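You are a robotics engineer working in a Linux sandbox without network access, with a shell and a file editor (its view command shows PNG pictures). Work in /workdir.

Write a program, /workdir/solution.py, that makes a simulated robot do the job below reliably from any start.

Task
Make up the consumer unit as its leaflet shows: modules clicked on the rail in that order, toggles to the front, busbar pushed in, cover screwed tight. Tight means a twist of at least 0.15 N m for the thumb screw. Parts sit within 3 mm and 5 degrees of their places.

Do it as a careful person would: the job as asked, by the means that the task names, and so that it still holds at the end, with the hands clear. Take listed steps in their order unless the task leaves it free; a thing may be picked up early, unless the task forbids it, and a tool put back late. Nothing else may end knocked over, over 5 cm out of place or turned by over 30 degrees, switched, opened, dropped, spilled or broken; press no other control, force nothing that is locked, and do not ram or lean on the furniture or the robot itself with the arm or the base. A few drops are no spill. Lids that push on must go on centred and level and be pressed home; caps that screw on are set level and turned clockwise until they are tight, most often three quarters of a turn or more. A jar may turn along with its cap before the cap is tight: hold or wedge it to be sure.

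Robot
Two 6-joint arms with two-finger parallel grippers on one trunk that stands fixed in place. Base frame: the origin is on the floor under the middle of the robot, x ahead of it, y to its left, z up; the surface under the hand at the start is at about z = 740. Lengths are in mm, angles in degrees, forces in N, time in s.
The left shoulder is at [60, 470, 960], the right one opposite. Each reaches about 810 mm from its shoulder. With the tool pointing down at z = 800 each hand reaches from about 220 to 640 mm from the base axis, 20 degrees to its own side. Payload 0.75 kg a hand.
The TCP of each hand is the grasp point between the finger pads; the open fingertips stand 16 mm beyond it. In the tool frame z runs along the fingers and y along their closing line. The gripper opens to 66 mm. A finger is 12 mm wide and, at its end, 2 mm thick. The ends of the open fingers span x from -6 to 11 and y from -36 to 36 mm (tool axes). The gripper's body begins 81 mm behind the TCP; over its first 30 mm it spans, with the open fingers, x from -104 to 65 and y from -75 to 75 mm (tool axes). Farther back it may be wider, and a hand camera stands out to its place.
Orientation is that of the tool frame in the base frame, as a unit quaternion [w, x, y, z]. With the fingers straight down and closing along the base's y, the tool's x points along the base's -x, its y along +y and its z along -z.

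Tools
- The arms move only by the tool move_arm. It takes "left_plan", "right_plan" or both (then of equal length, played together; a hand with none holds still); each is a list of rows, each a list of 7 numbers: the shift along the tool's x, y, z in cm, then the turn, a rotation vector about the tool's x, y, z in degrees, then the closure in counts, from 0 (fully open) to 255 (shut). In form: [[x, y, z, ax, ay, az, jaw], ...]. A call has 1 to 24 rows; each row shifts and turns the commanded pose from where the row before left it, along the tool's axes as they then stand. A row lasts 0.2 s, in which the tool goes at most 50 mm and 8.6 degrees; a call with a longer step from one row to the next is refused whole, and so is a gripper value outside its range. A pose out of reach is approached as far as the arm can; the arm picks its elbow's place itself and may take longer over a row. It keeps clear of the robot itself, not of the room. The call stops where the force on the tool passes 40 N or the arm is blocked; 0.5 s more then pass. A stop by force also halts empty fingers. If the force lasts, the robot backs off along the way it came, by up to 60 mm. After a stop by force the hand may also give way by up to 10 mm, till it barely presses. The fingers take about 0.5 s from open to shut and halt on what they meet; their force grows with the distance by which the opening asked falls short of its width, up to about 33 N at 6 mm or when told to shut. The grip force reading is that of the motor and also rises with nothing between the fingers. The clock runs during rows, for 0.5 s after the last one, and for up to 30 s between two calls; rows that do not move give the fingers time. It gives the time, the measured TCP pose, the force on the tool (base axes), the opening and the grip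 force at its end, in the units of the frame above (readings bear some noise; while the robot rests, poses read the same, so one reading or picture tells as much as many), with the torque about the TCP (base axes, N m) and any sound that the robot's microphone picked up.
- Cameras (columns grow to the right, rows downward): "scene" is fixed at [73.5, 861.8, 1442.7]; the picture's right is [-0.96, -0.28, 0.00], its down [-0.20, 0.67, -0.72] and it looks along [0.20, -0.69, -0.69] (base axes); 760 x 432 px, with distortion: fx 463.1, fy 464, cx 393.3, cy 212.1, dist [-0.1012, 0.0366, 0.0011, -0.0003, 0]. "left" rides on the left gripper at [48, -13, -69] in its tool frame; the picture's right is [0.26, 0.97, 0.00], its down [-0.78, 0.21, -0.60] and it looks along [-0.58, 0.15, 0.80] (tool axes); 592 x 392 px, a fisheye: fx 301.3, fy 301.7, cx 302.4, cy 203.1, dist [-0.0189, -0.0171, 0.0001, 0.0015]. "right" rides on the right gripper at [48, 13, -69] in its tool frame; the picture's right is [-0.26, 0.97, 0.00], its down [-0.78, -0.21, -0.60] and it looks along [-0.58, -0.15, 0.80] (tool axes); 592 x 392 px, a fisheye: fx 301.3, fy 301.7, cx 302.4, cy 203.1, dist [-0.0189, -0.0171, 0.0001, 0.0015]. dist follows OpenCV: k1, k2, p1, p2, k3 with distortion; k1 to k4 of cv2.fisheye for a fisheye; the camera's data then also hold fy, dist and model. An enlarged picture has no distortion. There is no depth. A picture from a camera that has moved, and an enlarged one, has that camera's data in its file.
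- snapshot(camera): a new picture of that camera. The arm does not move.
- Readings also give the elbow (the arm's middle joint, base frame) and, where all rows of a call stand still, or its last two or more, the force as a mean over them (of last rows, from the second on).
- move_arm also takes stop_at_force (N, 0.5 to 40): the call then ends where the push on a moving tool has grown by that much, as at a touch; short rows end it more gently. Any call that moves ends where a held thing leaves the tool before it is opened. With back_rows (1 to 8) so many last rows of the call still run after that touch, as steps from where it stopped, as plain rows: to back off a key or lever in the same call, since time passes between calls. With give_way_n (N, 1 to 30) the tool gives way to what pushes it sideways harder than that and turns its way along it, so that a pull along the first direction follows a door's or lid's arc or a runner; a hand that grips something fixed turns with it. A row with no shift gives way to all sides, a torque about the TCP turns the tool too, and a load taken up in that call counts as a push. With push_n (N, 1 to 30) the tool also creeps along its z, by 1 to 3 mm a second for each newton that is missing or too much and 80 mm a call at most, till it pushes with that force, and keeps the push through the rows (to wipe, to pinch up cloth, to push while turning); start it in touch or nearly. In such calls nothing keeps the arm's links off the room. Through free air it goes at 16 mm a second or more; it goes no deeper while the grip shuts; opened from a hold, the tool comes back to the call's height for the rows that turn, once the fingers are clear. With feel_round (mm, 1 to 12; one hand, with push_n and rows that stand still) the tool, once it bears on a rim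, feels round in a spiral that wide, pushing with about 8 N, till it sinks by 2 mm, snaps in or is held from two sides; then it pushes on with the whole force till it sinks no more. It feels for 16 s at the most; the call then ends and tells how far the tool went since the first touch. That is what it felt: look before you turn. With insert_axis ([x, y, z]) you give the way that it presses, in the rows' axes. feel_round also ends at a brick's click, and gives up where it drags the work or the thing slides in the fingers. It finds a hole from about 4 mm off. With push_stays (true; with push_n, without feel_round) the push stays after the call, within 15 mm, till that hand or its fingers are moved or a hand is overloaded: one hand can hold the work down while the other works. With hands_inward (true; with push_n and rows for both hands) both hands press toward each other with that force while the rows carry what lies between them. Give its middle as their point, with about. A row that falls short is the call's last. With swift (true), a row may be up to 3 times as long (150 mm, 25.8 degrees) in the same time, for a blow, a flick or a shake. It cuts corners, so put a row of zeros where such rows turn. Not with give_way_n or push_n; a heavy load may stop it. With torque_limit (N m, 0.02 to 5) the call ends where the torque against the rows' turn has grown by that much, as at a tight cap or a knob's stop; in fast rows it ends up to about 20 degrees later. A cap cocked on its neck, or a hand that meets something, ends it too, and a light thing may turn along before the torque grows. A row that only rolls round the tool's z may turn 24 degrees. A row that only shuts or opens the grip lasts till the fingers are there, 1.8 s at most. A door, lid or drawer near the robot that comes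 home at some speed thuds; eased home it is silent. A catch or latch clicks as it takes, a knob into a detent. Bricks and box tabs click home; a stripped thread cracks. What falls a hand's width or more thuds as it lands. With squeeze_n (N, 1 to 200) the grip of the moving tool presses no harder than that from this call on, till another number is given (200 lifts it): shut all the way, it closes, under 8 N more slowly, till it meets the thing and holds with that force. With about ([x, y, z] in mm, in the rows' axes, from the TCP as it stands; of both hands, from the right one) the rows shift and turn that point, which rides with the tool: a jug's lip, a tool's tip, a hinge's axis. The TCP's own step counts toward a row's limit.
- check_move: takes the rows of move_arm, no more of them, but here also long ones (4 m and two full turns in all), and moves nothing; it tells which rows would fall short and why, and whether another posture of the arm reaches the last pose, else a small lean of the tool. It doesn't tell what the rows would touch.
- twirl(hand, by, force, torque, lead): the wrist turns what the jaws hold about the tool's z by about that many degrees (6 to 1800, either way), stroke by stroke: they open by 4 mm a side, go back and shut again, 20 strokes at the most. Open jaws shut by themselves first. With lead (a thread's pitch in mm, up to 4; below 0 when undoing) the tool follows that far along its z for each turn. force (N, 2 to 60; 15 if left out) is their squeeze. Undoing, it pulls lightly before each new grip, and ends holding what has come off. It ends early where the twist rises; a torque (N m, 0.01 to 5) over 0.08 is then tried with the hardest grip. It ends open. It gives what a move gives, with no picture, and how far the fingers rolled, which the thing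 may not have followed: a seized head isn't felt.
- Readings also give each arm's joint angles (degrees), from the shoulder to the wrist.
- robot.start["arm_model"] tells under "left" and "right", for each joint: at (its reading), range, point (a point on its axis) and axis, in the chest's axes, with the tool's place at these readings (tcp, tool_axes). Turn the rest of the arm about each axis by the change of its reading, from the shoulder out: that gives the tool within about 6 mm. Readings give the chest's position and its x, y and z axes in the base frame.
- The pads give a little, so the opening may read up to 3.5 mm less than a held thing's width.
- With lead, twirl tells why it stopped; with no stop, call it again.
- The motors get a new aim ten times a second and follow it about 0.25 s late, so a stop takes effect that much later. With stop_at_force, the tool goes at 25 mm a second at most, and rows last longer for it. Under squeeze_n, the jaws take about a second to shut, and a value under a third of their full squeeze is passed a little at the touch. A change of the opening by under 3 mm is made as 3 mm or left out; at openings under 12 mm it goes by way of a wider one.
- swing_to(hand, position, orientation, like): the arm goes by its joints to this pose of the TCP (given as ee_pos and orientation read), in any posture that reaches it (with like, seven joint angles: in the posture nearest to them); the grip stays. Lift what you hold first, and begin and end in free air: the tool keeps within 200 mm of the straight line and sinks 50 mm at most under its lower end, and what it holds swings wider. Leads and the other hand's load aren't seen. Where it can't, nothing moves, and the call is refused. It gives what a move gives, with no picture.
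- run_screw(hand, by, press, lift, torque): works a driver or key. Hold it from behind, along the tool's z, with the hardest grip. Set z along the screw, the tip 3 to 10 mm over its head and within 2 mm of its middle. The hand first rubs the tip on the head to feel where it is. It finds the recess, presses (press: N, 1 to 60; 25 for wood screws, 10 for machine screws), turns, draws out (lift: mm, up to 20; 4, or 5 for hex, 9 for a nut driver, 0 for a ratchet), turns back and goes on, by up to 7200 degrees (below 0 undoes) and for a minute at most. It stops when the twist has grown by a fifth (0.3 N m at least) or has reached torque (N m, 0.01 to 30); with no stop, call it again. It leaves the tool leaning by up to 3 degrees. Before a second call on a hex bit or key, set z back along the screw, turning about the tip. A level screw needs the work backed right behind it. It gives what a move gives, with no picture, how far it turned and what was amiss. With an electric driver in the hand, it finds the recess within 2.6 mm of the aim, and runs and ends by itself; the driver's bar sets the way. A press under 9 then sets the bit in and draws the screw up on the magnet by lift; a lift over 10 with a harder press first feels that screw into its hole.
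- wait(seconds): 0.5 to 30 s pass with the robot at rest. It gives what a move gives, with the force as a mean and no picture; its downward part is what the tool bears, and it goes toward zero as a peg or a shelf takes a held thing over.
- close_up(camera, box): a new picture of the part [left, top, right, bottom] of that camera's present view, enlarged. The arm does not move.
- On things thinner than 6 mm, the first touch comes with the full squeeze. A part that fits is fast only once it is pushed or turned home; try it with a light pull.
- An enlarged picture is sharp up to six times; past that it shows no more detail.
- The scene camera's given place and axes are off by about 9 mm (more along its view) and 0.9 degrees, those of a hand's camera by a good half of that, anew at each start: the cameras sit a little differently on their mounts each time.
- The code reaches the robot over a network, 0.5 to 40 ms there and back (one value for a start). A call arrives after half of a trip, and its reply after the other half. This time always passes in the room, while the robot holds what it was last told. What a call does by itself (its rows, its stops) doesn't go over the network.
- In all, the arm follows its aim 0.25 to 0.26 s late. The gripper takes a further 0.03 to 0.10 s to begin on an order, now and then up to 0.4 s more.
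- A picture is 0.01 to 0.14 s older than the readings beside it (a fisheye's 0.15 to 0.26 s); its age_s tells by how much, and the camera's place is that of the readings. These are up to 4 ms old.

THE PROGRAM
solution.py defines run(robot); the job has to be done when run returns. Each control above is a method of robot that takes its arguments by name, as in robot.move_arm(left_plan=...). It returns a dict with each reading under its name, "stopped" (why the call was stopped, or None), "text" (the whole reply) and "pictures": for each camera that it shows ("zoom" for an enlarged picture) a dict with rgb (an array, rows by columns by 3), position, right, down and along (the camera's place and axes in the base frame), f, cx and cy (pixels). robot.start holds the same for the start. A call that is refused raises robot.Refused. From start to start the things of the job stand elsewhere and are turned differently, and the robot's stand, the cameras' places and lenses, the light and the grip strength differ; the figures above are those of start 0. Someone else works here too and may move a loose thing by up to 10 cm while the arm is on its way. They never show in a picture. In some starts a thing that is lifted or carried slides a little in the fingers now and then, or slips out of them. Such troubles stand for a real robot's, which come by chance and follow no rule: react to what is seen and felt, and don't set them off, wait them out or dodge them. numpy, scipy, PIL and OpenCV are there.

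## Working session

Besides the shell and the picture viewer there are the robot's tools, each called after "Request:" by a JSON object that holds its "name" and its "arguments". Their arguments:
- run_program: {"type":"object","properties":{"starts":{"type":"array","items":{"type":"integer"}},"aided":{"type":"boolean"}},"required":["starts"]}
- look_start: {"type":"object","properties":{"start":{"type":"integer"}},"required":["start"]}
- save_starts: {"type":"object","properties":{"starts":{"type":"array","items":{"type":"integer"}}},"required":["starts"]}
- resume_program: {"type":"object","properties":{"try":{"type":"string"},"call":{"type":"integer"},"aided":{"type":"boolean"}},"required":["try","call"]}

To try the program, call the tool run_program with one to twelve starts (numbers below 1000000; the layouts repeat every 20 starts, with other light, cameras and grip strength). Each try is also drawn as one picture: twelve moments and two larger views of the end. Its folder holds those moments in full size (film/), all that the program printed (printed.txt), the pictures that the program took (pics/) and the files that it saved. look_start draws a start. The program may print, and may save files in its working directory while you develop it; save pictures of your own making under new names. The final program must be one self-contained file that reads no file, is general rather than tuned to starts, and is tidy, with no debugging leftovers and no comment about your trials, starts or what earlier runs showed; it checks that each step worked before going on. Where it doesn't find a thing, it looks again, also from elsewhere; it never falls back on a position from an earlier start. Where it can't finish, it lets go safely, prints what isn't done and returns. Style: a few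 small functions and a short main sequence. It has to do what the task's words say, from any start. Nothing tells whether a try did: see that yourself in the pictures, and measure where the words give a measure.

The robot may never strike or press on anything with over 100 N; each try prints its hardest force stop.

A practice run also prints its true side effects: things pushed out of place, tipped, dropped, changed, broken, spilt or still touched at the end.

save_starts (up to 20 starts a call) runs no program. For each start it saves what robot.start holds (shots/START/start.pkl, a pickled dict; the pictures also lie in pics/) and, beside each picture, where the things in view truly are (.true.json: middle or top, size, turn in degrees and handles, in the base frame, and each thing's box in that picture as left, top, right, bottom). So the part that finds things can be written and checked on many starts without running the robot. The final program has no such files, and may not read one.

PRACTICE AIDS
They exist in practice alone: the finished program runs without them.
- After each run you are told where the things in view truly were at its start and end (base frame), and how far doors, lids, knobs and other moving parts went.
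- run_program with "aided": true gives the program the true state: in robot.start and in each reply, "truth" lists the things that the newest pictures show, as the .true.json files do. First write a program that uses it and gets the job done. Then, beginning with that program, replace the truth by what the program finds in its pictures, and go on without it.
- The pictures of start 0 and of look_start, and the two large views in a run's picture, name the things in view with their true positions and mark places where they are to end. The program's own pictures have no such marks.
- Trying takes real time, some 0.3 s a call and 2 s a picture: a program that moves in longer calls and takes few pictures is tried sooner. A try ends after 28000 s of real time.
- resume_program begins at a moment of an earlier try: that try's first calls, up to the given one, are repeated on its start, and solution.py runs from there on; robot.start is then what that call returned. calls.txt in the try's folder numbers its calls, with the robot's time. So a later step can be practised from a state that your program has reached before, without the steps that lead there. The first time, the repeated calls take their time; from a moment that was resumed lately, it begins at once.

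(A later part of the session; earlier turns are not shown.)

```bash
cd /workdir; ls; ls src dev tmp runs; wc -l src/*.py
```

```text
dev
old
pics
runs
shots
solution.py
src
start0
tmp
dev:
__pycache__
brief.sh
geo.py
kin.py
models.py
mont.py
tools.py
tri.py
vis.py
x0.py
x1.py

runs:
002_start0
003_start0
004_start0
005_start1
005_start3
005_start4
005_start5
005_start6
005_start7
006_start0
007_start0
008_start13
008_start6
008_start9
009_start0
010_start0
010_start8
011_start10
011_start13
011_start14
011_start15
011_start16
011_start2
011_start8
011_start9
012_start15
013_start15
013_start4
014_start15
015_start15
016_start15
016_start19
017_start15
017_start16
017_start19
018_start19
019_start19
020_start19
021_start19
022_start19
023_start19
024_start19
025_start19
026_start19
027_start19

src:
__pycache__
arm.py
bench.py
calib.py
dbg.py
detect.py
exp.py
geo.py
job.py
parts.py
plan.py
vis.py

tmp:
a.png
an1.py
an2.py
an3.py
b.png
bb.py
bb2.py
cov.py
d.py
fing.py
fing2.py
fing3.py
kin.py
kin0.pkl
kin8.pkl
m0.png
m1.png
mod.py
mount.pkl
p.py
scr.py
t.py
unit.py
unitpar.pkl
v.py
vis_new.py
  233 src/arm.py
   57 src/bench.py
   60 src/calib.py
   68 src/dbg.py
   76 src/detect.py
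   37 src/exp.py
   71 src/geo.py
  154 src/job.py
  183 src/parts.py
   93 src/plan.py
  175 src/vis.py
 1207 total
```

```bash
cd /workdir; cat src/geo.py src/vis.py
```

```text
from collections import namedtuple
from itertools import product

import cv2
import numpy as np
from scipy.optimize import least_squares
from scipy.spatial.transform import Rotation


# ---------------------------------------------------------------- rigid motions

def turn(x=0.0, y=0.0, z=0.0):
    """The 4x4 pose of a rotation vector in degrees."""
    T = np.eye(4)
    T[:3, :3] = cv2.Rodrigues(np.radians([x, y, z]).astype(float))[0]
    return T


def shift(x=0.0, y=0.0, z=0.0):
    T = np.eye(4)
    T[:3, 3] = x, y, z
    return T


def inv(T):
    out = np.eye(4)
    out[:3, :3] = T[:3, :3].T
    out[:3, 3] = -T[:3, :3].T @ T[:3, 3]
    return out


def apply(T, points):
    """The points as moved by a pose, or by each of a stack of poses."""
    moved = np.asarray(points, float) @ np.swapaxes(T[..., :3, :3], -1, -2)
    return moved + (T[:3, 3] if T.ndim == 2 else T[..., None, :3, 3])


def rotvec(T):
    return np.degrees(Rotation.from_matrix(T[:3, :3]).as_rotvec())


def gap(A, B):
    """Shift (mm) and turn (degrees) that lead from pose A to pose B, in the outer axes."""
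    return np.r_[B[:3, 3] - A[:3, 3], rotvec(B @ inv(A))]


def nudge(T, step):
    """The pose that lies at the given gap from T."""
    out = turn(*step[3:]) @ T
    out[:3, 3] = T[:3, 3] + step[:3]
    return out


def yaw_of(T):
    return np.degrees(np.arctan2(T[1, 0], T[0, 0]))


def box_corners(low, high):
    return np.array(list(product(*zip(low, high))), float)


def unit_vector(v):
    return v / np.linalg.norm(v, axis=-1, keepdims=True)


norm = np.linalg.norm


def down(place, yaw, tilt=0.0, roll=0.0):
    """The tool pointing down, its camera looking toward yaw; tilt swings the fingers that way."""
    return shift(*place) @ turn(z=yaw) @ turn(y=180 - tilt) @ turn(x=roll)
from geo import *


# ---------------------------------------------------------------- pictures and edge fits

class View:
    """An enlarged picture, its camera's pose, and the (shape, pose) pairs that may hide things."""

    def __init__(self, pic, pose, blockers=()):
        self.rgb = np.asarray(pic['rgb'])
        self.img = cv2.GaussianBlur(np.log(self.rgb.astype(np.float32) + 25), (0, 0), 0.8)
        self.f, self.centre = pic['f'], np.array([pic['cx'], pic['cy']])
        self.pose, self.blockers = pose, list(blockers)

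    def project(self, P):
        P = (P - self.pose[:3, 3]) @ self.pose[:3, :3]
        return P[..., :2] / np.maximum(P[..., 2:], 1e-3) * self.f + self.centre

    def inside(self, uv):
        return ((uv > 3) & (uv < np.array(self.rgb.shape[1::-1]) - 4)).all(-1)

    def sample(self, uv):
        return cv2.remap(self.img, uv.astype(np.float32), None, cv2.INTER_LINEAR, borderMode=cv2.BORDER_REPLICATE)

    def shows(self, P, others=()):
        """Which of the points are in the picture and not hidden."""
        ok = self.inside(self.project(P))
        for shape, T in [*self.blockers, *others]:
            back = inv(T)
            ok[ok] = ~shape.hides(apply(back, P[ok]), apply(back, self.pose[:3, 3]), 0.6)
        return ok


class Shape:
    """Edge samples and solid boxes of a thing. Loops run anticlockwise as seen; their tone tells
    whether the inside is darker (-1), brighter (+1), either (0), or by which colour it differs.
    Samples on a round face carry its normal and count only where they lie on the outline."""

    def __init__(self):
        self.P, self.D, self.N, self.tone = np.zeros((4, 0, 3))
        self.boxes = np.zeros((0, 2, 3))

    def add(self, P, D, tone, normal=0.0):
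        self.P = np.r_[self.P, P]
        self.D = np.r_[self.D, np.broadcast_to(D, P.shape)]
        self.N = np.r_[self.N, np.broadcast_to(normal, P.shape)]
        self.tone = np.r_[self.tone, np.broadcast_to(tone if np.ndim(tone) else np.array([0.5, 0.5, 1]) * tone, P.shape)]

    def path(self, points, tone=0, step=2.5, normal=0.0):
        points = np.array(points, float)
            n = max(1, int(norm(b - a) / step))
            self.add(a + np.outer((np.arange(n) + 1) / (n + 1), b - a), unit_vector(b - a), tone, normal)

    def rect(self, x0, x1, y0, y1, z, tone=0, step=2.5):
        self.path([(x0, y0, z), (x1, y0, z), (x1, y1, z), (x0, y1, z), (x0, y0, z)], tone, step)

    def ring(self, x, y, z, r, tone=0, n=12):
        a = np.arange(n) * 2 * np.pi / n
        self.add(np.c_[x + r * np.cos(a), y + r * np.sin(a), z + 0 * a], np.c_[-np.sin(a), np.cos(a), 0 * a], tone)

    def solid(self, x0, x1, y0, y1, z0, z1):
        self.boxes = np.r_[self.boxes, [np.sort([[x0, y0, z0], [x1, y1, z1]], axis=0)]]

    def block(self, x0, x1, y0, y1, z0, z1, tone=0, step=2.5):
        """A solid box with its top and upright edges."""
        self.solid(x0, x1, y0, y1, z0, z1)
        self.rect(*sorted([x0, x1]), *sorted([y0, y1]), z1, tone, step)
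        for x in x0, x1:
            for y in y0, y1:
                self.path([(x, y, z0), (x, y, z1)], 0, step)

    def cylinder(self, r, z0, z1, step=1.5):
        for a in np.radians(np.arange(0, 360, 15)):
            x, y = r * np.cos(a), r * np.sin(a)
            self.path([(x, y, z0), (x, y, z1)], 0, step, np.array([x, y, 0]) / r)
            if x > 0.01 and y > 0.01:
                self.solid(-0.95 * x, 0.95 * x, -0.95 * y, 0.95 * y, z0, z1)

    def join(self, other, offset):
        """Takes in another shape that has been fixed to this one at an offset."""
        self.add(other.P + offset, other.D, other.tone, other.N)
        self.boxes = np.r_[self.boxes, other.boxes + offset]
        buried = ((self.P[:, None] > self.boxes[:, 0] + 0.2) & (self.P[:, None] < self.boxes[:, 1] - 0.2)).all(2).any(1)
        self.P, self.D, self.N, self.tone = (a[~buried] for a in (self.P, self.D, self.N, self.tone))

    def hides(self, P, eye, grow):
        """Which points lie behind one of the boxes, as seen from the eye."""
        ray = (eye - P)[:, None] + 1e-9
        a, b = (self.boxes[:, 0] - grow - P[:, None]) / ray, (self.boxes[:, 1] + grow - P[:, None]) / ray
        near, far = np.minimum(a, b).max(2), np.maximum(a, b).min(2)
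        return ((near < far) & (far > 0) & (near < 1)).any(1)

    def seen_from(self, eye):
        """Which samples face the eye."""
        on_outline = np.abs((self.N * unit_vector(eye - self.P)).sum(1)) < 0.14
        return on_outline & ~self.hides(self.P, eye, -0.15)


def edge_marks(view, shape, T, others, reach):
    """For each visible sample: its place on the shape, the edge's normal in the picture, and the
    places along that normal and the strengths of the three best edges within reach pixels."""
    ok = shape.seen_from(apply(inv(T), view.pose[:3, 3]))
    ok[ok] = view.shows(apply(T, shape.P[ok]), others)
    uv = view.project(apply(T, shape.P))
    along = view.project(apply(T, shape.P + 0.5 * shape.D)) - uv
    length = norm(along, axis=1)
    ok &= length > 0.25 * np.median(length)
    if not ok.any():
        return np.zeros((0, 3)), np.zeros((0, 2)), np.zeros((0, 3)), np.zeros((0, 3))
    uv, along, tone = uv[ok], along[ok] / length[ok, None], shape.tone[ok, None]
    normal = np.c_[along[:, 1], -along[:, 0]]
    steps = np.arange(-reach - 2, reach + 3)
    line = uv[:, None] + steps[:, None] * normal[:, None]
    profile = sum(view.sample(line + s * along[:, None]) for s in (-2, 0, 2)) / 3
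    slope = profile[:, 2:] - profile[:, :-2]
    size = norm(slope, axis=2)
    left, mid, right = size[:, :-2], size[:, 1:-1], size[:, 2:]
    strength = ((mid >= left) & (mid > right)) * mid ** 2 / (mid ** 2 + 0.06 ** 2) * (0.7 + np.minimum(mid, 0.3))
    strength = strength * np.where((slope[:, 1:-1] * tone).sum(2) < 0, 1 - np.abs(tone).max(2), 1)
    place = steps[2:-2] + 0.5 * (left - right) / np.minimum(left - 2 * mid + right, -1e-6)
    best = np.argsort(-strength / (1 + (steps[2:-2] / (2 * reach)) ** 2), axis=1)[:, :3]
    place = np.take_along_axis(place, best, 1) + (uv * normal).sum(1, keepdims=True)
    return shape.P[ok], normal, place, np.take_along_axis(strength, best, 1)


def edge_rows(view, T, marks, sigma):
    """Soft matches of samples to their edges: miss in pixels, weight, and pixels per gap of T."""
    P, normal, place, strength = marks
    P = apply(T, P)
    now = (view.project(P) * normal).sum(1)
    miss = place - now[:, None]
    w = strength * np.exp(-0.5 * np.minimum((miss / sigma) ** 2, 60))
    total = w.sum(1)
    slope = np.stack([(view.project(P + 0.05 * e) * normal).sum(1) - now for e in np.eye(3)], 1) / 0.05
    return np.c_[(w * miss).sum(1) / (total + 1e-12), total / (total + 0.25),
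                 slope, np.radians(np.cross(P - T[:3, 3], slope))]


def leeway(T, spread, frame=None):
    """The gaps of T that go with a spread in mm and degrees along and about a frame's axes, as columns."""
    frame = shift(*T[:3, 3]) if frame is None else frame
    A = np.kron(np.eye(2), frame[:3, :3])
    A[:3, 3:] = np.radians(np.cross(frame[:3, :3].T, T[:3, 3] - frame[:3, 3])).T
    return A * spread


def fit(sights, T, loose, reaches=(10, 5, 3), others=(), anchor=None):
    """Refines a pose T on the edges in (view, shape) pairs. It is drawn toward the anchor, the
    less the more leeway it has. Gives the pose and the share of edges found."""
    anchor = T if anchor is None else anchor
    stiff = np.linalg.inv(loose @ loose.T)

    def rows(sigma):
        return np.vstack([edge_rows(view, T, m, sigma) for (view, _), m in zip(sights, marks)])

    for reach in reaches:
        marks = [edge_marks(view, shape, T, others, reach) for view, shape in sights]
        if sum(len(m[0]) for m in marks) < 15:
            return T, 0.0
        for sigma in np.geomspace(0.6 * reach, max(0.7, 0.2 * reach), 4):
            r = rows(sigma)
            weighed = r[:, 2:].T * r[:, 1] / (1.5 * sigma) ** 2 * min(1, 400 / reach / len(r))
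            T = nudge(T, np.linalg.solve(weighed @ r[:, 2:] + stiff, weighed @ r[:, 0] + stiff @ gap(T, anchor)))
    return T, rows(0.9)[:, 1].mean() / 0.8 - 0.004 * gap(T, anchor) @ stiff @ gap(T, anchor)


def best_fit(sights, T, spread, frame=None, tries=12, others=()):
    """The best of several fits that start round T; a clearly good one ends the search."""
    loose, best = leeway(T, spread, frame), (T, 0.0)
    for i, step in enumerate(np.random.default_rng(0).normal(size=(tries, 6)) @ loose.T):
        best = max(best, fit(sights, nudge(T, 0.8 * step * (i > 0)), loose, (20, 10, 5, 3), others, T), key=lambda r: r[1])
        if best[1] > 0.88:
            break
    return best
```

```bash
cd /workdir; cat src/parts.py src/arm.py
```

```text
from vis import *


# ---------------------------------------------------------------- the kit's parts
# Each has its origin under its middle, x along the rail to the right, y to the back, z up.

RAIL_Y, RAIL_TOP, WALL_TOP, RIB_TOP, POST_TOP = 15.0, 20.0, 21.8, 30.0, 60.0
POST_X, POST_Y = 85.0, -72.0
FOOT, SHOULDER, NOSE_TOP, NOSE = 5.5, 43.6, 63.3, 22.4
PITCH, SEAT_Z, BOARD_HEIGHT = 18.0, 14.0, 9.0
COVER_TOP, HANDLE_X, HANDLE_Y, HANDLE_TOP = 41.3, 117.2, 3.0, 57.4


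def unit_shape():
    s = Shape()
    s.rect(-125, 125, -95, 95, WALL_TOP, 0.7, 5)
    s.rect(-121.3, 121.3, -91.3, 91.3, WALL_TOP, -0.7, 5)
    s.solid(-125, 125, -95, 95, 0, 4)
    s.solid(-105, 105, RAIL_Y - 17.3, RAIL_Y + 17.3, RAIL_TOP - 2, RAIL_TOP)
    for a in -1, 1:
        s.solid(a * 125, a * 121.3, -95, 95, 0, WALL_TOP)
        s.solid(-125, 125, a * 95, a * 91.3, 0, WALL_TOP)
        s.solid(a * POST_X - 5, a * POST_X + 5, POST_Y - 5, POST_Y + 5, 0, POST_TOP)
        s.ring(a * POST_X, POST_Y, POST_TOP, 6.9, 0.7)
        s.ring(a * POST_X, POST_Y, POST_TOP, 2.6, -1)
        s.block(a * 100.1, a * 103.9, RAIL_Y - 22.3, RAIL_Y + 22.3, RAIL_TOP, 32.9)
        s.path([(-100, RAIL_Y + a * 17.3, RAIL_TOP), (100, RAIL_Y + a * 17.3, RAIL_TOP)], 0, 4)
        s.solid(a * 15, a * 95, 71, 81, 0, 20)
    for x in range(-90, 91, 20):
        s.rect(x - 6, x + 6, RAIL_Y - 2.5, RAIL_Y + 2.5, RAIL_TOP, -1, 2)
    for x in -35, 50:
        s.block(x - 3.5, x + 3.5, -75.8, -27.4, 4, RIB_TOP, 0.5, 4)
    return s


def module_shape(poles, plain=False):
    s, w = Shape(), poles * PITCH / 2 - 0.3
    s.block(-w, w, -41, 41, FOOT, SHOULDER)
    s.block(-w, w, -NOSE, NOSE, SHOULDER, NOSE_TOP)
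    for a in -1, 1:
        s.solid(-w, w, a * 18.2, a * 41, 0, FOOT)
        s.path([(-w, a * 41, 0), (w, a * 41, 0)])
        for x in -w, w:
            s.path([(x, a * 41, FOOT), (x, a * 41, 0), (x, a * 18.2, 0), (x, a * 18.2, FOOT), (x, 0, FOOT)])
    for x in PITCH * (np.arange(poles) - (poles - 1) / 2):
        s.path([(x - 4.7, -41, 19.6), (x + 4.7, -41, 19.6), (x + 4.7, -41, 26.7),
                (x - 4.7, -41, 26.7), (x - 4.7, -41, 19.6)], -1, 1.5)
        for y in [] if plain else [-32.2, 32.2]:
            s.ring(x, y, SHOULDER + 0.1, 4.1, -1)
    if not plain:
        s.rect(1 - w, w - 1, -20.4, 8.4, NOSE_TOP, -1, 2)
        s.block(2.4 - w, w - 2.4, -15.2, -7.6, NOSE_TOP, 72, 0, 2)
    return s


def busbar_shape():
    s = Shape()
    s.block(-64.6, 64.6, -6.6, 6.6, 0, 14, 0, 2)
    s.rect(-64.6, 64.6, -6.6, 6.6, 0, 0, 4)
    for x in PITCH * np.arange(-3, 4):
        s.path([(x + 2, 7, 7.3), (x + 2, 16.7, 7.3), (x - 2, 16.7, 7.3), (x - 2, 7, 7.3)], (1, -1, 0), 1.2)
    return s


def cover_shape():
    s = Shape()
    s.rect(-125, 125, -95, 95, COVER_TOP, 0.5, 5)
    s.rect(-125, 125, -95, 95, 0, 0, 8)
    s.rect(-100.7, 100.7, -9.2, 39.1, COVER_TOP, 0, 5)
    s.rect(-54.7, 54.7, -66.7, -53.3, COVER_TOP, -1, 3)
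    s.solid(-125, 125, -95, -9.2, 0, COVER_TOP)
    s.solid(-125, 125, 39.1, 95, 0, COVER_TOP)
    for a in -1, 1:
        s.solid(a * 100.7, a * 125, -95, 95, 0, COVER_TOP)
        s.ring(a * POST_X, POST_Y, COVER_TOP, 3.75, -1)
        s.block(a * (HANDLE_X - 5), a * (HANDLE_X + 5), HANDLE_Y - 21, HANDLE_Y + 21, COVER_TOP, HANDLE_TOP, -0.5)
    return s


def screw_shape():
    s = Shape()
    for r, z0, z1 in (2, 0, 12), (6.5, 12, 16), (11.45, 16, 27):
        s.cylinder(r, z0, z1)
    for r, z in (6.5, 12), (11.35, 16), (11.35, 26.9), (10.4, 28):
        s.ring(0, 0, z, r, 0, int(3 * r))
    return s


def finger_shape(width):
    """Both fingers in the tool's frame."""
    s = Shape()
    for a in -1, 1:
        def at(x, y, z):
            return x, a * (width / 2 + y), z
        s.path([at(16.2, 4.7, -30), at(7.35, 0, 16.4)], 0, 2.3)
        s.path([at(7.35, 0, 16.4), at(-2.35, -0.15, 16.1)], 0, 0.9)
        s.path([at(-2.35, -0.15, 16.1), at(-18.85, 4.33, -30)], 0, 2.3)
        s.path([at(7.35, 1.5, 16.4), at(16.5, 21.9, -30)], 0, 2.3)
        s.path([at(1.1, 1.7, -1.5), at(6.6, 4.7, -30)], 0, 2.8)
    return s


def finger_blocker(width):
    s = Shape()
    for a in -1, 1:
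        for up in range(6, 79, 6):
            s.solid(-3 - 0.36 * up, 8 + 0.2 * up, a * width / 2, a * (width / 2 + 2 + 0.45 * up), 16.5 - up, 22.5 - up)
    return s


def hand_points(width):
    """Points on the hull of the fingers, camera, gripper body and wrist, in the tool's frame."""
    up = np.array([0, 5, 12, 25, 40, 60])
    fingers = [np.c_[x, a * (width / 2 + y), 16.4 - up]
               for a in (-1, 1) for x in (-2.5 - 0.36 * up, 7.5 + 0.2 * up) for y in (0 * up, 2 + 0.45 * up)]
    body = list(product(np.linspace(-104, 65, 7), np.linspace(-75, 75, 6), [-81]))
    return np.vstack([*fingers, body, box_corners((30, -30, -55), (65, 30, -80)),
                      box_corners((-104, -75, -111), (65, 75, -130)), box_corners((-50, -50, -180), (50, 50, -240))])


def board_shape():
    """The kit's board, with its top at z = 0, its two racks and its block for the screws."""
    s = Shape()
    s.rect(-420, 420, -150, 150, 0, 0, 8)
    s.solid(-420, 420, -150, 150, -BOARD_HEIGHT, 0)
    s.solid(163, 412, 40, 110, 0, 14)
    s.solid(163, 367, -95, -25, 0, 14)
    s.block(60, 143, 100, 130, 0, 14)
    return s


Grasp = namedtuple('Grasp', 'pose span opening cost final')


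def grasps(tip, along, lean, span, opening, cost=0.0, final=False):
    """The two grasps, one for each side of the camera, that have the fingertips at tip and the
    fingers' flats along a bearing, with the hand leaning that way."""
    return [Grasp(shift(*tip) @ turn(z=along) @ turn(y=lean) @ down((0, 0, 0), yaw) @ shift(-2.5, 0, -16.4),
                  span, opening, cost, final) for yaw in (180, 0)]


class Thing:
    """A part with the ways to grip it, its last known pose, and the poses in which it is found: its
    rests on the board and, besides these, its stands. Its twins are the motions that change nothing."""

    def __init__(self, name, shape, grasps=(), rests=(np.eye(4),), stands=(), twins=(np.eye(4),)):
        self.name, self.shape, self.grasps, self.pose = name, shape, grasps, None
        self.rests, self.stands, self.twins = rests, stands, np.array(twins)
        self.corners = box_corners(shape.P.min(0), shape.P.max(0))
        self.middle = self.corners.mean(0)


def module(name):
    poles = 2 if name in ('red', 'black') else 1
    w, ways = poles * PITCH / 2 - 0.3, []
    ways += grasps((3.5, 0, 49), 0, 0, 2 * NOSE, 62, 0, True)[:1] + grasps((0, 0, 48), 0, 0, 2 * NOSE, 62)[1:]
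    for lean, z, cost in (22, 49, 1), (42, 50.5, 1.5), (55, 51, 2), (68, 52, 2), (90, 57.5, 5), (112, 59.5, 8):
        for side in -1, 1:
            x = side * (max(w - 12, -2) if lean > 80 else -2)
            ways += grasps((x, 0, z), 0, side * lean, 2 * NOSE, 62, cost)
    for lean in 0, -22, 22, -45, 45:
        ways += grasps((0, 0, 40), 90, lean, 2 * w, 2 * w + 15, 3 + abs(lean) / 20)
    rests = [np.eye(4), shift(z=w) @ turn(y=90), shift(z=w) @ turn(y=-90)]
    return Thing(name, module_shape(poles, name == 'blank'), ways, rests)


def busbar():
    ways = [g for lean in (0, -20, 20, -38, 38) for x in (-9, 9)
            for g in grasps((x, 0, 6), 0, lean, 13.5, 42, abs(lean) / 5, abs(lean) < 30)]
    return Thing('busbar', busbar_shape(), ways)


def cover():
    ways = [grasps((side * HANDLE_X, HANDLE_Y, COVER_TOP + 2.5), side * 90, 0, 10, 30, 0, True) for side in (-1, 1)]
    return Thing('cover', cover_shape(), sum(ways, []))


def screw():
    ways = [g for lean, x, z in [(0, 0, 18), (15, -1, 18), (30, -1.5, 18.5), (45, -2, 19.5), (60, -3, 20.5), (90, -4, 22),
                                 (120, -3, 23.5), (135, -2, 24.5), (150, -1.5, 25), (180, 0, 25)]
            for g in grasps((x, 0, z), 0, lean, 22.6, 40, min(lean, 90) / 15, lean < 65)]
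    rests = [shift(z=11.5) @ turn(y=-90), shift(z=28) @ turn(y=180)]
    return Thing('screw', screw_shape(), ways, rests, [shift(z=2)], [turn(z=a) for a in range(0, 360, 15)])
from parts import *


# ---------------------------------------------------------------- the arms

class Trouble(Exception):
    """A step that did not work."""


class Chain:
    """The six turning joints of an arm, from the robot's arm model."""
    JOINTS = [0, 1, 3, 4, 5, 6]
    LOW, HIGH = np.array([[-120, -60, 22, -120, 8, -171], [120, 66, 170, 120, 122, 171]])
    CRANK = 11.24           # degrees by which the upper arm is cranked at the elbow

    def __init__(self, start, hand):
        model = start['arm_model'][hand]
        chest = shift(*start['chest position'])
        chest[:3, :3] = np.transpose(start['chest axes'])
        self.home = np.array(model['at'])[self.JOINTS]
        self.points = apply(chest, np.array(model['point'])[self.JOINTS])
        self.axes = unit_vector(np.array(model['axis'])[self.JOINTS] @ chest[:3, :3].T)
        tool = shift(*model['tcp'])
        tool[:3, :3] = Rotation.from_matrix(np.transpose(model['tool_axes'])).as_matrix()
        self.tool = chest @ tool

    def forward(self, q):
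        """The tool's pose, and its gap per degree of each joint."""
        T, points, axes = np.eye(4), [], []
        for point, axis, angle in zip(self.points, self.axes, q - self.home):
            points.append(apply(T, point))
            axes.append(T[:3, :3] @ axis)
            step = turn(*(axis * angle))
            step[:3, 3] = point - step[:3, :3] @ point
            T = T @ step
        T = T @ self.tool
        return T, np.c_[np.radians(np.cross(axes, T[:3, 3] - np.array(points))), axes].T

    def solve(self, T, q):
        """Joint angles near q that put the tool at T, or None."""
        q, scale = np.array(q, float), np.array([1, 1, 1, 3, 3, 3])
        for _ in range(25):
            at, J = self.forward(q)
            miss, J = gap(at, T) * scale, J * scale[:, None]
            if norm(miss) < 0.01:
                return q
            step = np.linalg.solve(J.T @ J + 1e-3 * np.eye(6), J.T @ miss)
            q += step * min(1, 35 / np.abs(step).max())
        return None

    def postures(self, T):
        """The elbow-up joint angles for a stack of tool poses; NaN where there are none in range."""
        shoulder, elbow, wrist = self.points[[1, 2, 4]]
        upper, fore = norm(elbow - shoulder), norm(wrist - elbow)
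        w = T[..., :3, 3] - norm(self.tool[:3, 3] - wrist) * T[..., :3, 2] - shoulder
        bearing = np.arctan2(w[..., 1], w[..., 0])
        bend = np.arccos(np.clip(((w ** 2).sum(-1) - upper ** 2 - fore ** 2) / (2 * upper * fore), -1, 1))
        lean = np.arccos(w[..., 2] / norm(w, axis=-1)) - np.arctan2(fore * np.sin(bend), upper + fore * np.cos(bend))
        M = Rotation.from_euler('yz', np.c_[np.ravel(lean + bend), np.ravel(bearing)]).inv().as_matrix()
        M = M.reshape(*bend.shape, 3, 3) @ T[..., :3, :3]
        hand = self.axes[0, 2]
        q = np.degrees(np.stack([hand * bearing, lean, bend, hand * np.arctan2(M[..., 1, 2], M[..., 0, 2]),
                                 np.arccos(M[..., 2, 2].clip(-1, 1)), hand * np.arctan2(M[..., 2, 1], -M[..., 2, 0])], -1))
        q += [0, -self.CRANK, self.CRANK, 0, 0, 0]
        return np.where(((q > self.LOW) & (q < self.HIGH)).all(-1, keepdims=True), q, np.nan)


class Arm:
    """One arm with its hand and camera. Poses are true ones, as far as calibration tells."""
    PLAY = np.array([0.05, 0.08, 0.1, 0.05, 0.06, 0.05])      # degrees by which a link trails its motor
    STIFFNESS = np.array([2.5, 3.2, 8.8, 1.0, 2.4, 0.2])      # N m per degree

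    def __init__(self, robot, hand):
        self.robot, self.hand = robot, hand
        self.chain = Chain(robot.start, hand)
        self.q, self.lead, self.side = self.chain.home.copy(), np.zeros(6), np.zeros(6)
        self.offset, self.flange = np.zeros(6), np.eye(4)
        self.read_mount = inv(self.chain.tool) @ camera_pose(robot.start['pictures'][hand])
        self.mount = self.read_mount
        self.jaw, self.reply, self.sounds = 0, robot.start, ''
        self.load, self.grasp = None, None       # the thing held, and its pose in the tool's frame

    def reading(self, name):
        return self.reply[f'{self.hand}_{name}']

    @property
    def width(self):
        return self.reading('grip_width')

    @property
    def pose(self):
        return self.pose_at(self.q - self.PLAY * self.side)

    def pose_at(self, q):
        return self.chain.forward(q + self.offset)[0] @ self.flange

    def postures(self, T):
        return self.chain.postures(T @ inv(self.flange)) - self.offset

    def joints_for(self, T, near=None):
        q = self.postures(T) if near is None else near
        q = None if np.isnan(q[0]) else self.chain.solve(T @ inv(self.flange), q + self.offset)
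        return None if q is None else q - self.offset

    def call(self, tool, **arguments):
        """Runs one of the robot's tools and notes where the joints have got to."""
        self.reply = getattr(self.robot, tool)(**arguments)
        self.sounds += self.reply.get('heard') or ''
        T, (w, *v) = shift(*self.reading('ee_pos')), self.reading('orientation')
        T[:3, :3] = Rotation.from_quat([*v, w]).as_matrix()
        before, self.q = self.q, self.chain.solve(T, np.array(self.reading('joint angles'))[Chain.JOINTS])
        self.side = np.clip(self.side + (self.q - before) / self.PLAY, -1, 1)
        self.lead = self.lead - (self.q - before)

    def command(self, joints, **options):
        """Commands a run of joint angles as rows of move_arm."""
        rows, at = [], self.chain.forward(self.q + self.lead)[0]
        for q in joints:
            goal = self.chain.forward(q)[0]
            step = gap(at, goal)
            for left in range(int(max(norm(step[:3]) / 48, norm(step[3:]) / 8.3)) + 1, 0, -1):
                then = nudge(at, gap(at, goal) / left)
                rows.append([*map(float, (inv(at) @ then)[:3, 3] / 10), *map(float, rotvec(inv(at) @ then)), self.jaw])
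                at = then
        self.lead = joints[-1] - self.q
        for first in range(0, len(rows), 24):
            self.call('move_arm', **{self.hand + '_plan': rows[first:first + 24]}, **options)
            if self.reply['stopped']:
                self.lead = np.zeros(6)
                raise Trouble(f'the {self.hand} arm was stopped: {self.reply["stopped"]}')

    def band(self, q):
        """The least and the most by which a command can lead a joint that friction still holds."""
        reach = norm(self.chain.forward(q)[0][:2, 3] - self.chain.points[0, :2])
        friction = np.array([0.06, 0.25 + 0.0017 * reach, 0.22, 0.06, 0.06, 0.06])
        sag = np.array([0, 0.6 - 0.003 * reach, 0, 0, 0, 0])
        return sag - friction, sag + friction

    def strain(self, q, force):
        """The degrees by which each command has to lead for the tool to press with the force."""
        return np.asarray(force) @ self.chain.forward(q)[1][:3] / np.radians(1000) / self.STIFFNESS

    def press(self, force=(0, 0, 0), **options):
        """Bears on what the tool touches from where it stands; with no force, lets up."""
        (low, high), strain = self.band(self.q), self.strain(self.q, force)
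        self.command([self.q + strain + low + (high - low) * np.clip(0.5 + 5 * strain, 0, 1)] * 2, **options)

    def follow(self, joints, rest=1, push=(0, 0, 0), **options):
        """Takes the links through a run of joint angles, leading each joint by its friction. With
        push, the tool bears with that force on what it touches."""
        joints = list(joints) + [joints[-1]] * rest
        at, aim, commands = self.q - self.PLAY * self.side, self.q + self.lead, []
        for q in joints:
            low, high = self.band(q) + q + np.outer([-1, 1], self.PLAY)
            aim = np.select([q - at > 0.04, q - at < -0.04], [high, low], np.clip(aim, low, high))
            at = np.where(np.abs(q - at) > 0.04, q, at)
            commands.append(aim + self.strain(q, push))
        before = self.q  # dev
        self.command(commands, **options)
        if not np.any(push): print(self.hand, self.load.name if self.load else '-', *np.r_[before, joints[max(0, len(joints) - 5)], joints[-1], commands[-1], self.q, self.side].round(3), file=open('kin.log', 'a'))  # dev
        if not np.any(push):
            self.lead = np.clip(self.lead, *self.band(self.q))

    def raised(self, T, floor):
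        """T, lifted if need be so that the hand and its load are above the floor."""
        points = hand_points(66) if self.load is None else np.r_[hand_points(66), apply(self.grasp, self.load.corners)]
        return shift(z=max(0, floor - apply(T, points)[:, 2].min())) @ T

    def route(self, poses, step, floor):
        """Joint angles along straight lines through the poses, eased at both ends of each. All
        but the first and the last line keep above the floor."""
        q, at, joints = self.q, self.pose, []
        for i, T in enumerate(poses):
            if i < len(poses) - 1 and norm(gap(at, T)) < 0.5:
                continue
            goal = self.joints_for(T)
            if goal is None:
                raise Trouble(f'a place is out of the {self.hand} arm\'s reach')
            start, turns = q, np.abs(goal - q).max() * (norm(gap(at, T)[3:]) > 8)
            n = int(max(norm(T[:3, 3] - at[:3, 3]) / step, turns / 6.5)) + 1
            n += min(n - 1, 2)
            pace = np.cumsum(np.minimum(np.minimum(np.arange(1, n + 1), np.arange(n, 0, -1)), 3.0))
            for share in pace / pace[-1]:
                then = nudge(at, gap(at, T) * share)
                if turns:
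                    then[:3, :3] = self.pose_at(start + (goal - start) * share)[:3, :3]
                q = self.joints_for(self.raised(then, floor) if 0 < i < len(poses) - 1 else then, q)
                if q is None:
                    raise Trouble(f'the way is out of the {self.hand} arm\'s reach')
                joints.append(q)
            at = T
        return joints

    def go(self, *poses, step=35, floor=0, **options):
        self.follow(self.route(poses, step, floor), **options)

    def travel(self, T, floor):
        """Goes up, across above the floor, and down to T."""
        self.go(self.raised(self.pose, floor), self.raised(T, floor), T, floor=floor)

    def settle(self, T, within=0.6, tries=4):
        """Corrects the pose till the tool is that near to T."""
        for _ in range(tries):
            if norm(gap(self.pose, T) * [1, 1, 0.5, 1, 1, 0.7]) < within:
                break
            self.go(T)

    def grip(self, width, at_once=True):
        """Sets the opening, now or with the next move; 0 shuts the fingers on what is between them."""
        self.jaw = int(np.interp(width, [0, 21.9, 42.9, 65.9], [255, 170, 90, 0]))
        if at_once:
            self.command([self.q + self.lead])

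    def picture(self, box):
        pic = self.robot.close_up(camera=self.hand, box=box)['pictures']['zoom']
        self.q = self.chain.solve(camera_pose(pic) @ inv(self.read_mount), self.q)
        return View(pic, self.pose @ self.mount, [(finger_blocker(self.width), self.pose)])

    def look(self, points, margin=15):
        """A picture of the part of the camera's view that holds the points."""
        P = apply(inv(self.pose @ self.mount), points)
        r = np.hypot(P[:, :1], P[:, 1:2]) + 1e-6
        uv = np.clip(P[:, :2] / r * np.arctan2(r, P[:, 2:]) * 300 + [302, 203], [70, 0], [530, 392])
        low, high = uv.min(0) - margin, uv.max(0) + margin
        half = np.maximum(high - low, 0.8 * (high - low).max().clip(220)) / 2
        middle = np.clip((low + high) / 2, half, [592, 392] - half)
        return self.picture([int(v) for v in np.clip([*(middle - half), *(middle + half)], 0, [592, 392] * 2)])


def camera_pose(pic):
    T = shift(*pic['position'])
    T[:3, :3] = Rotation.from_matrix(np.c_[pic['right'], pic['down'], pic['along']]).as_matrix()
    return T
```

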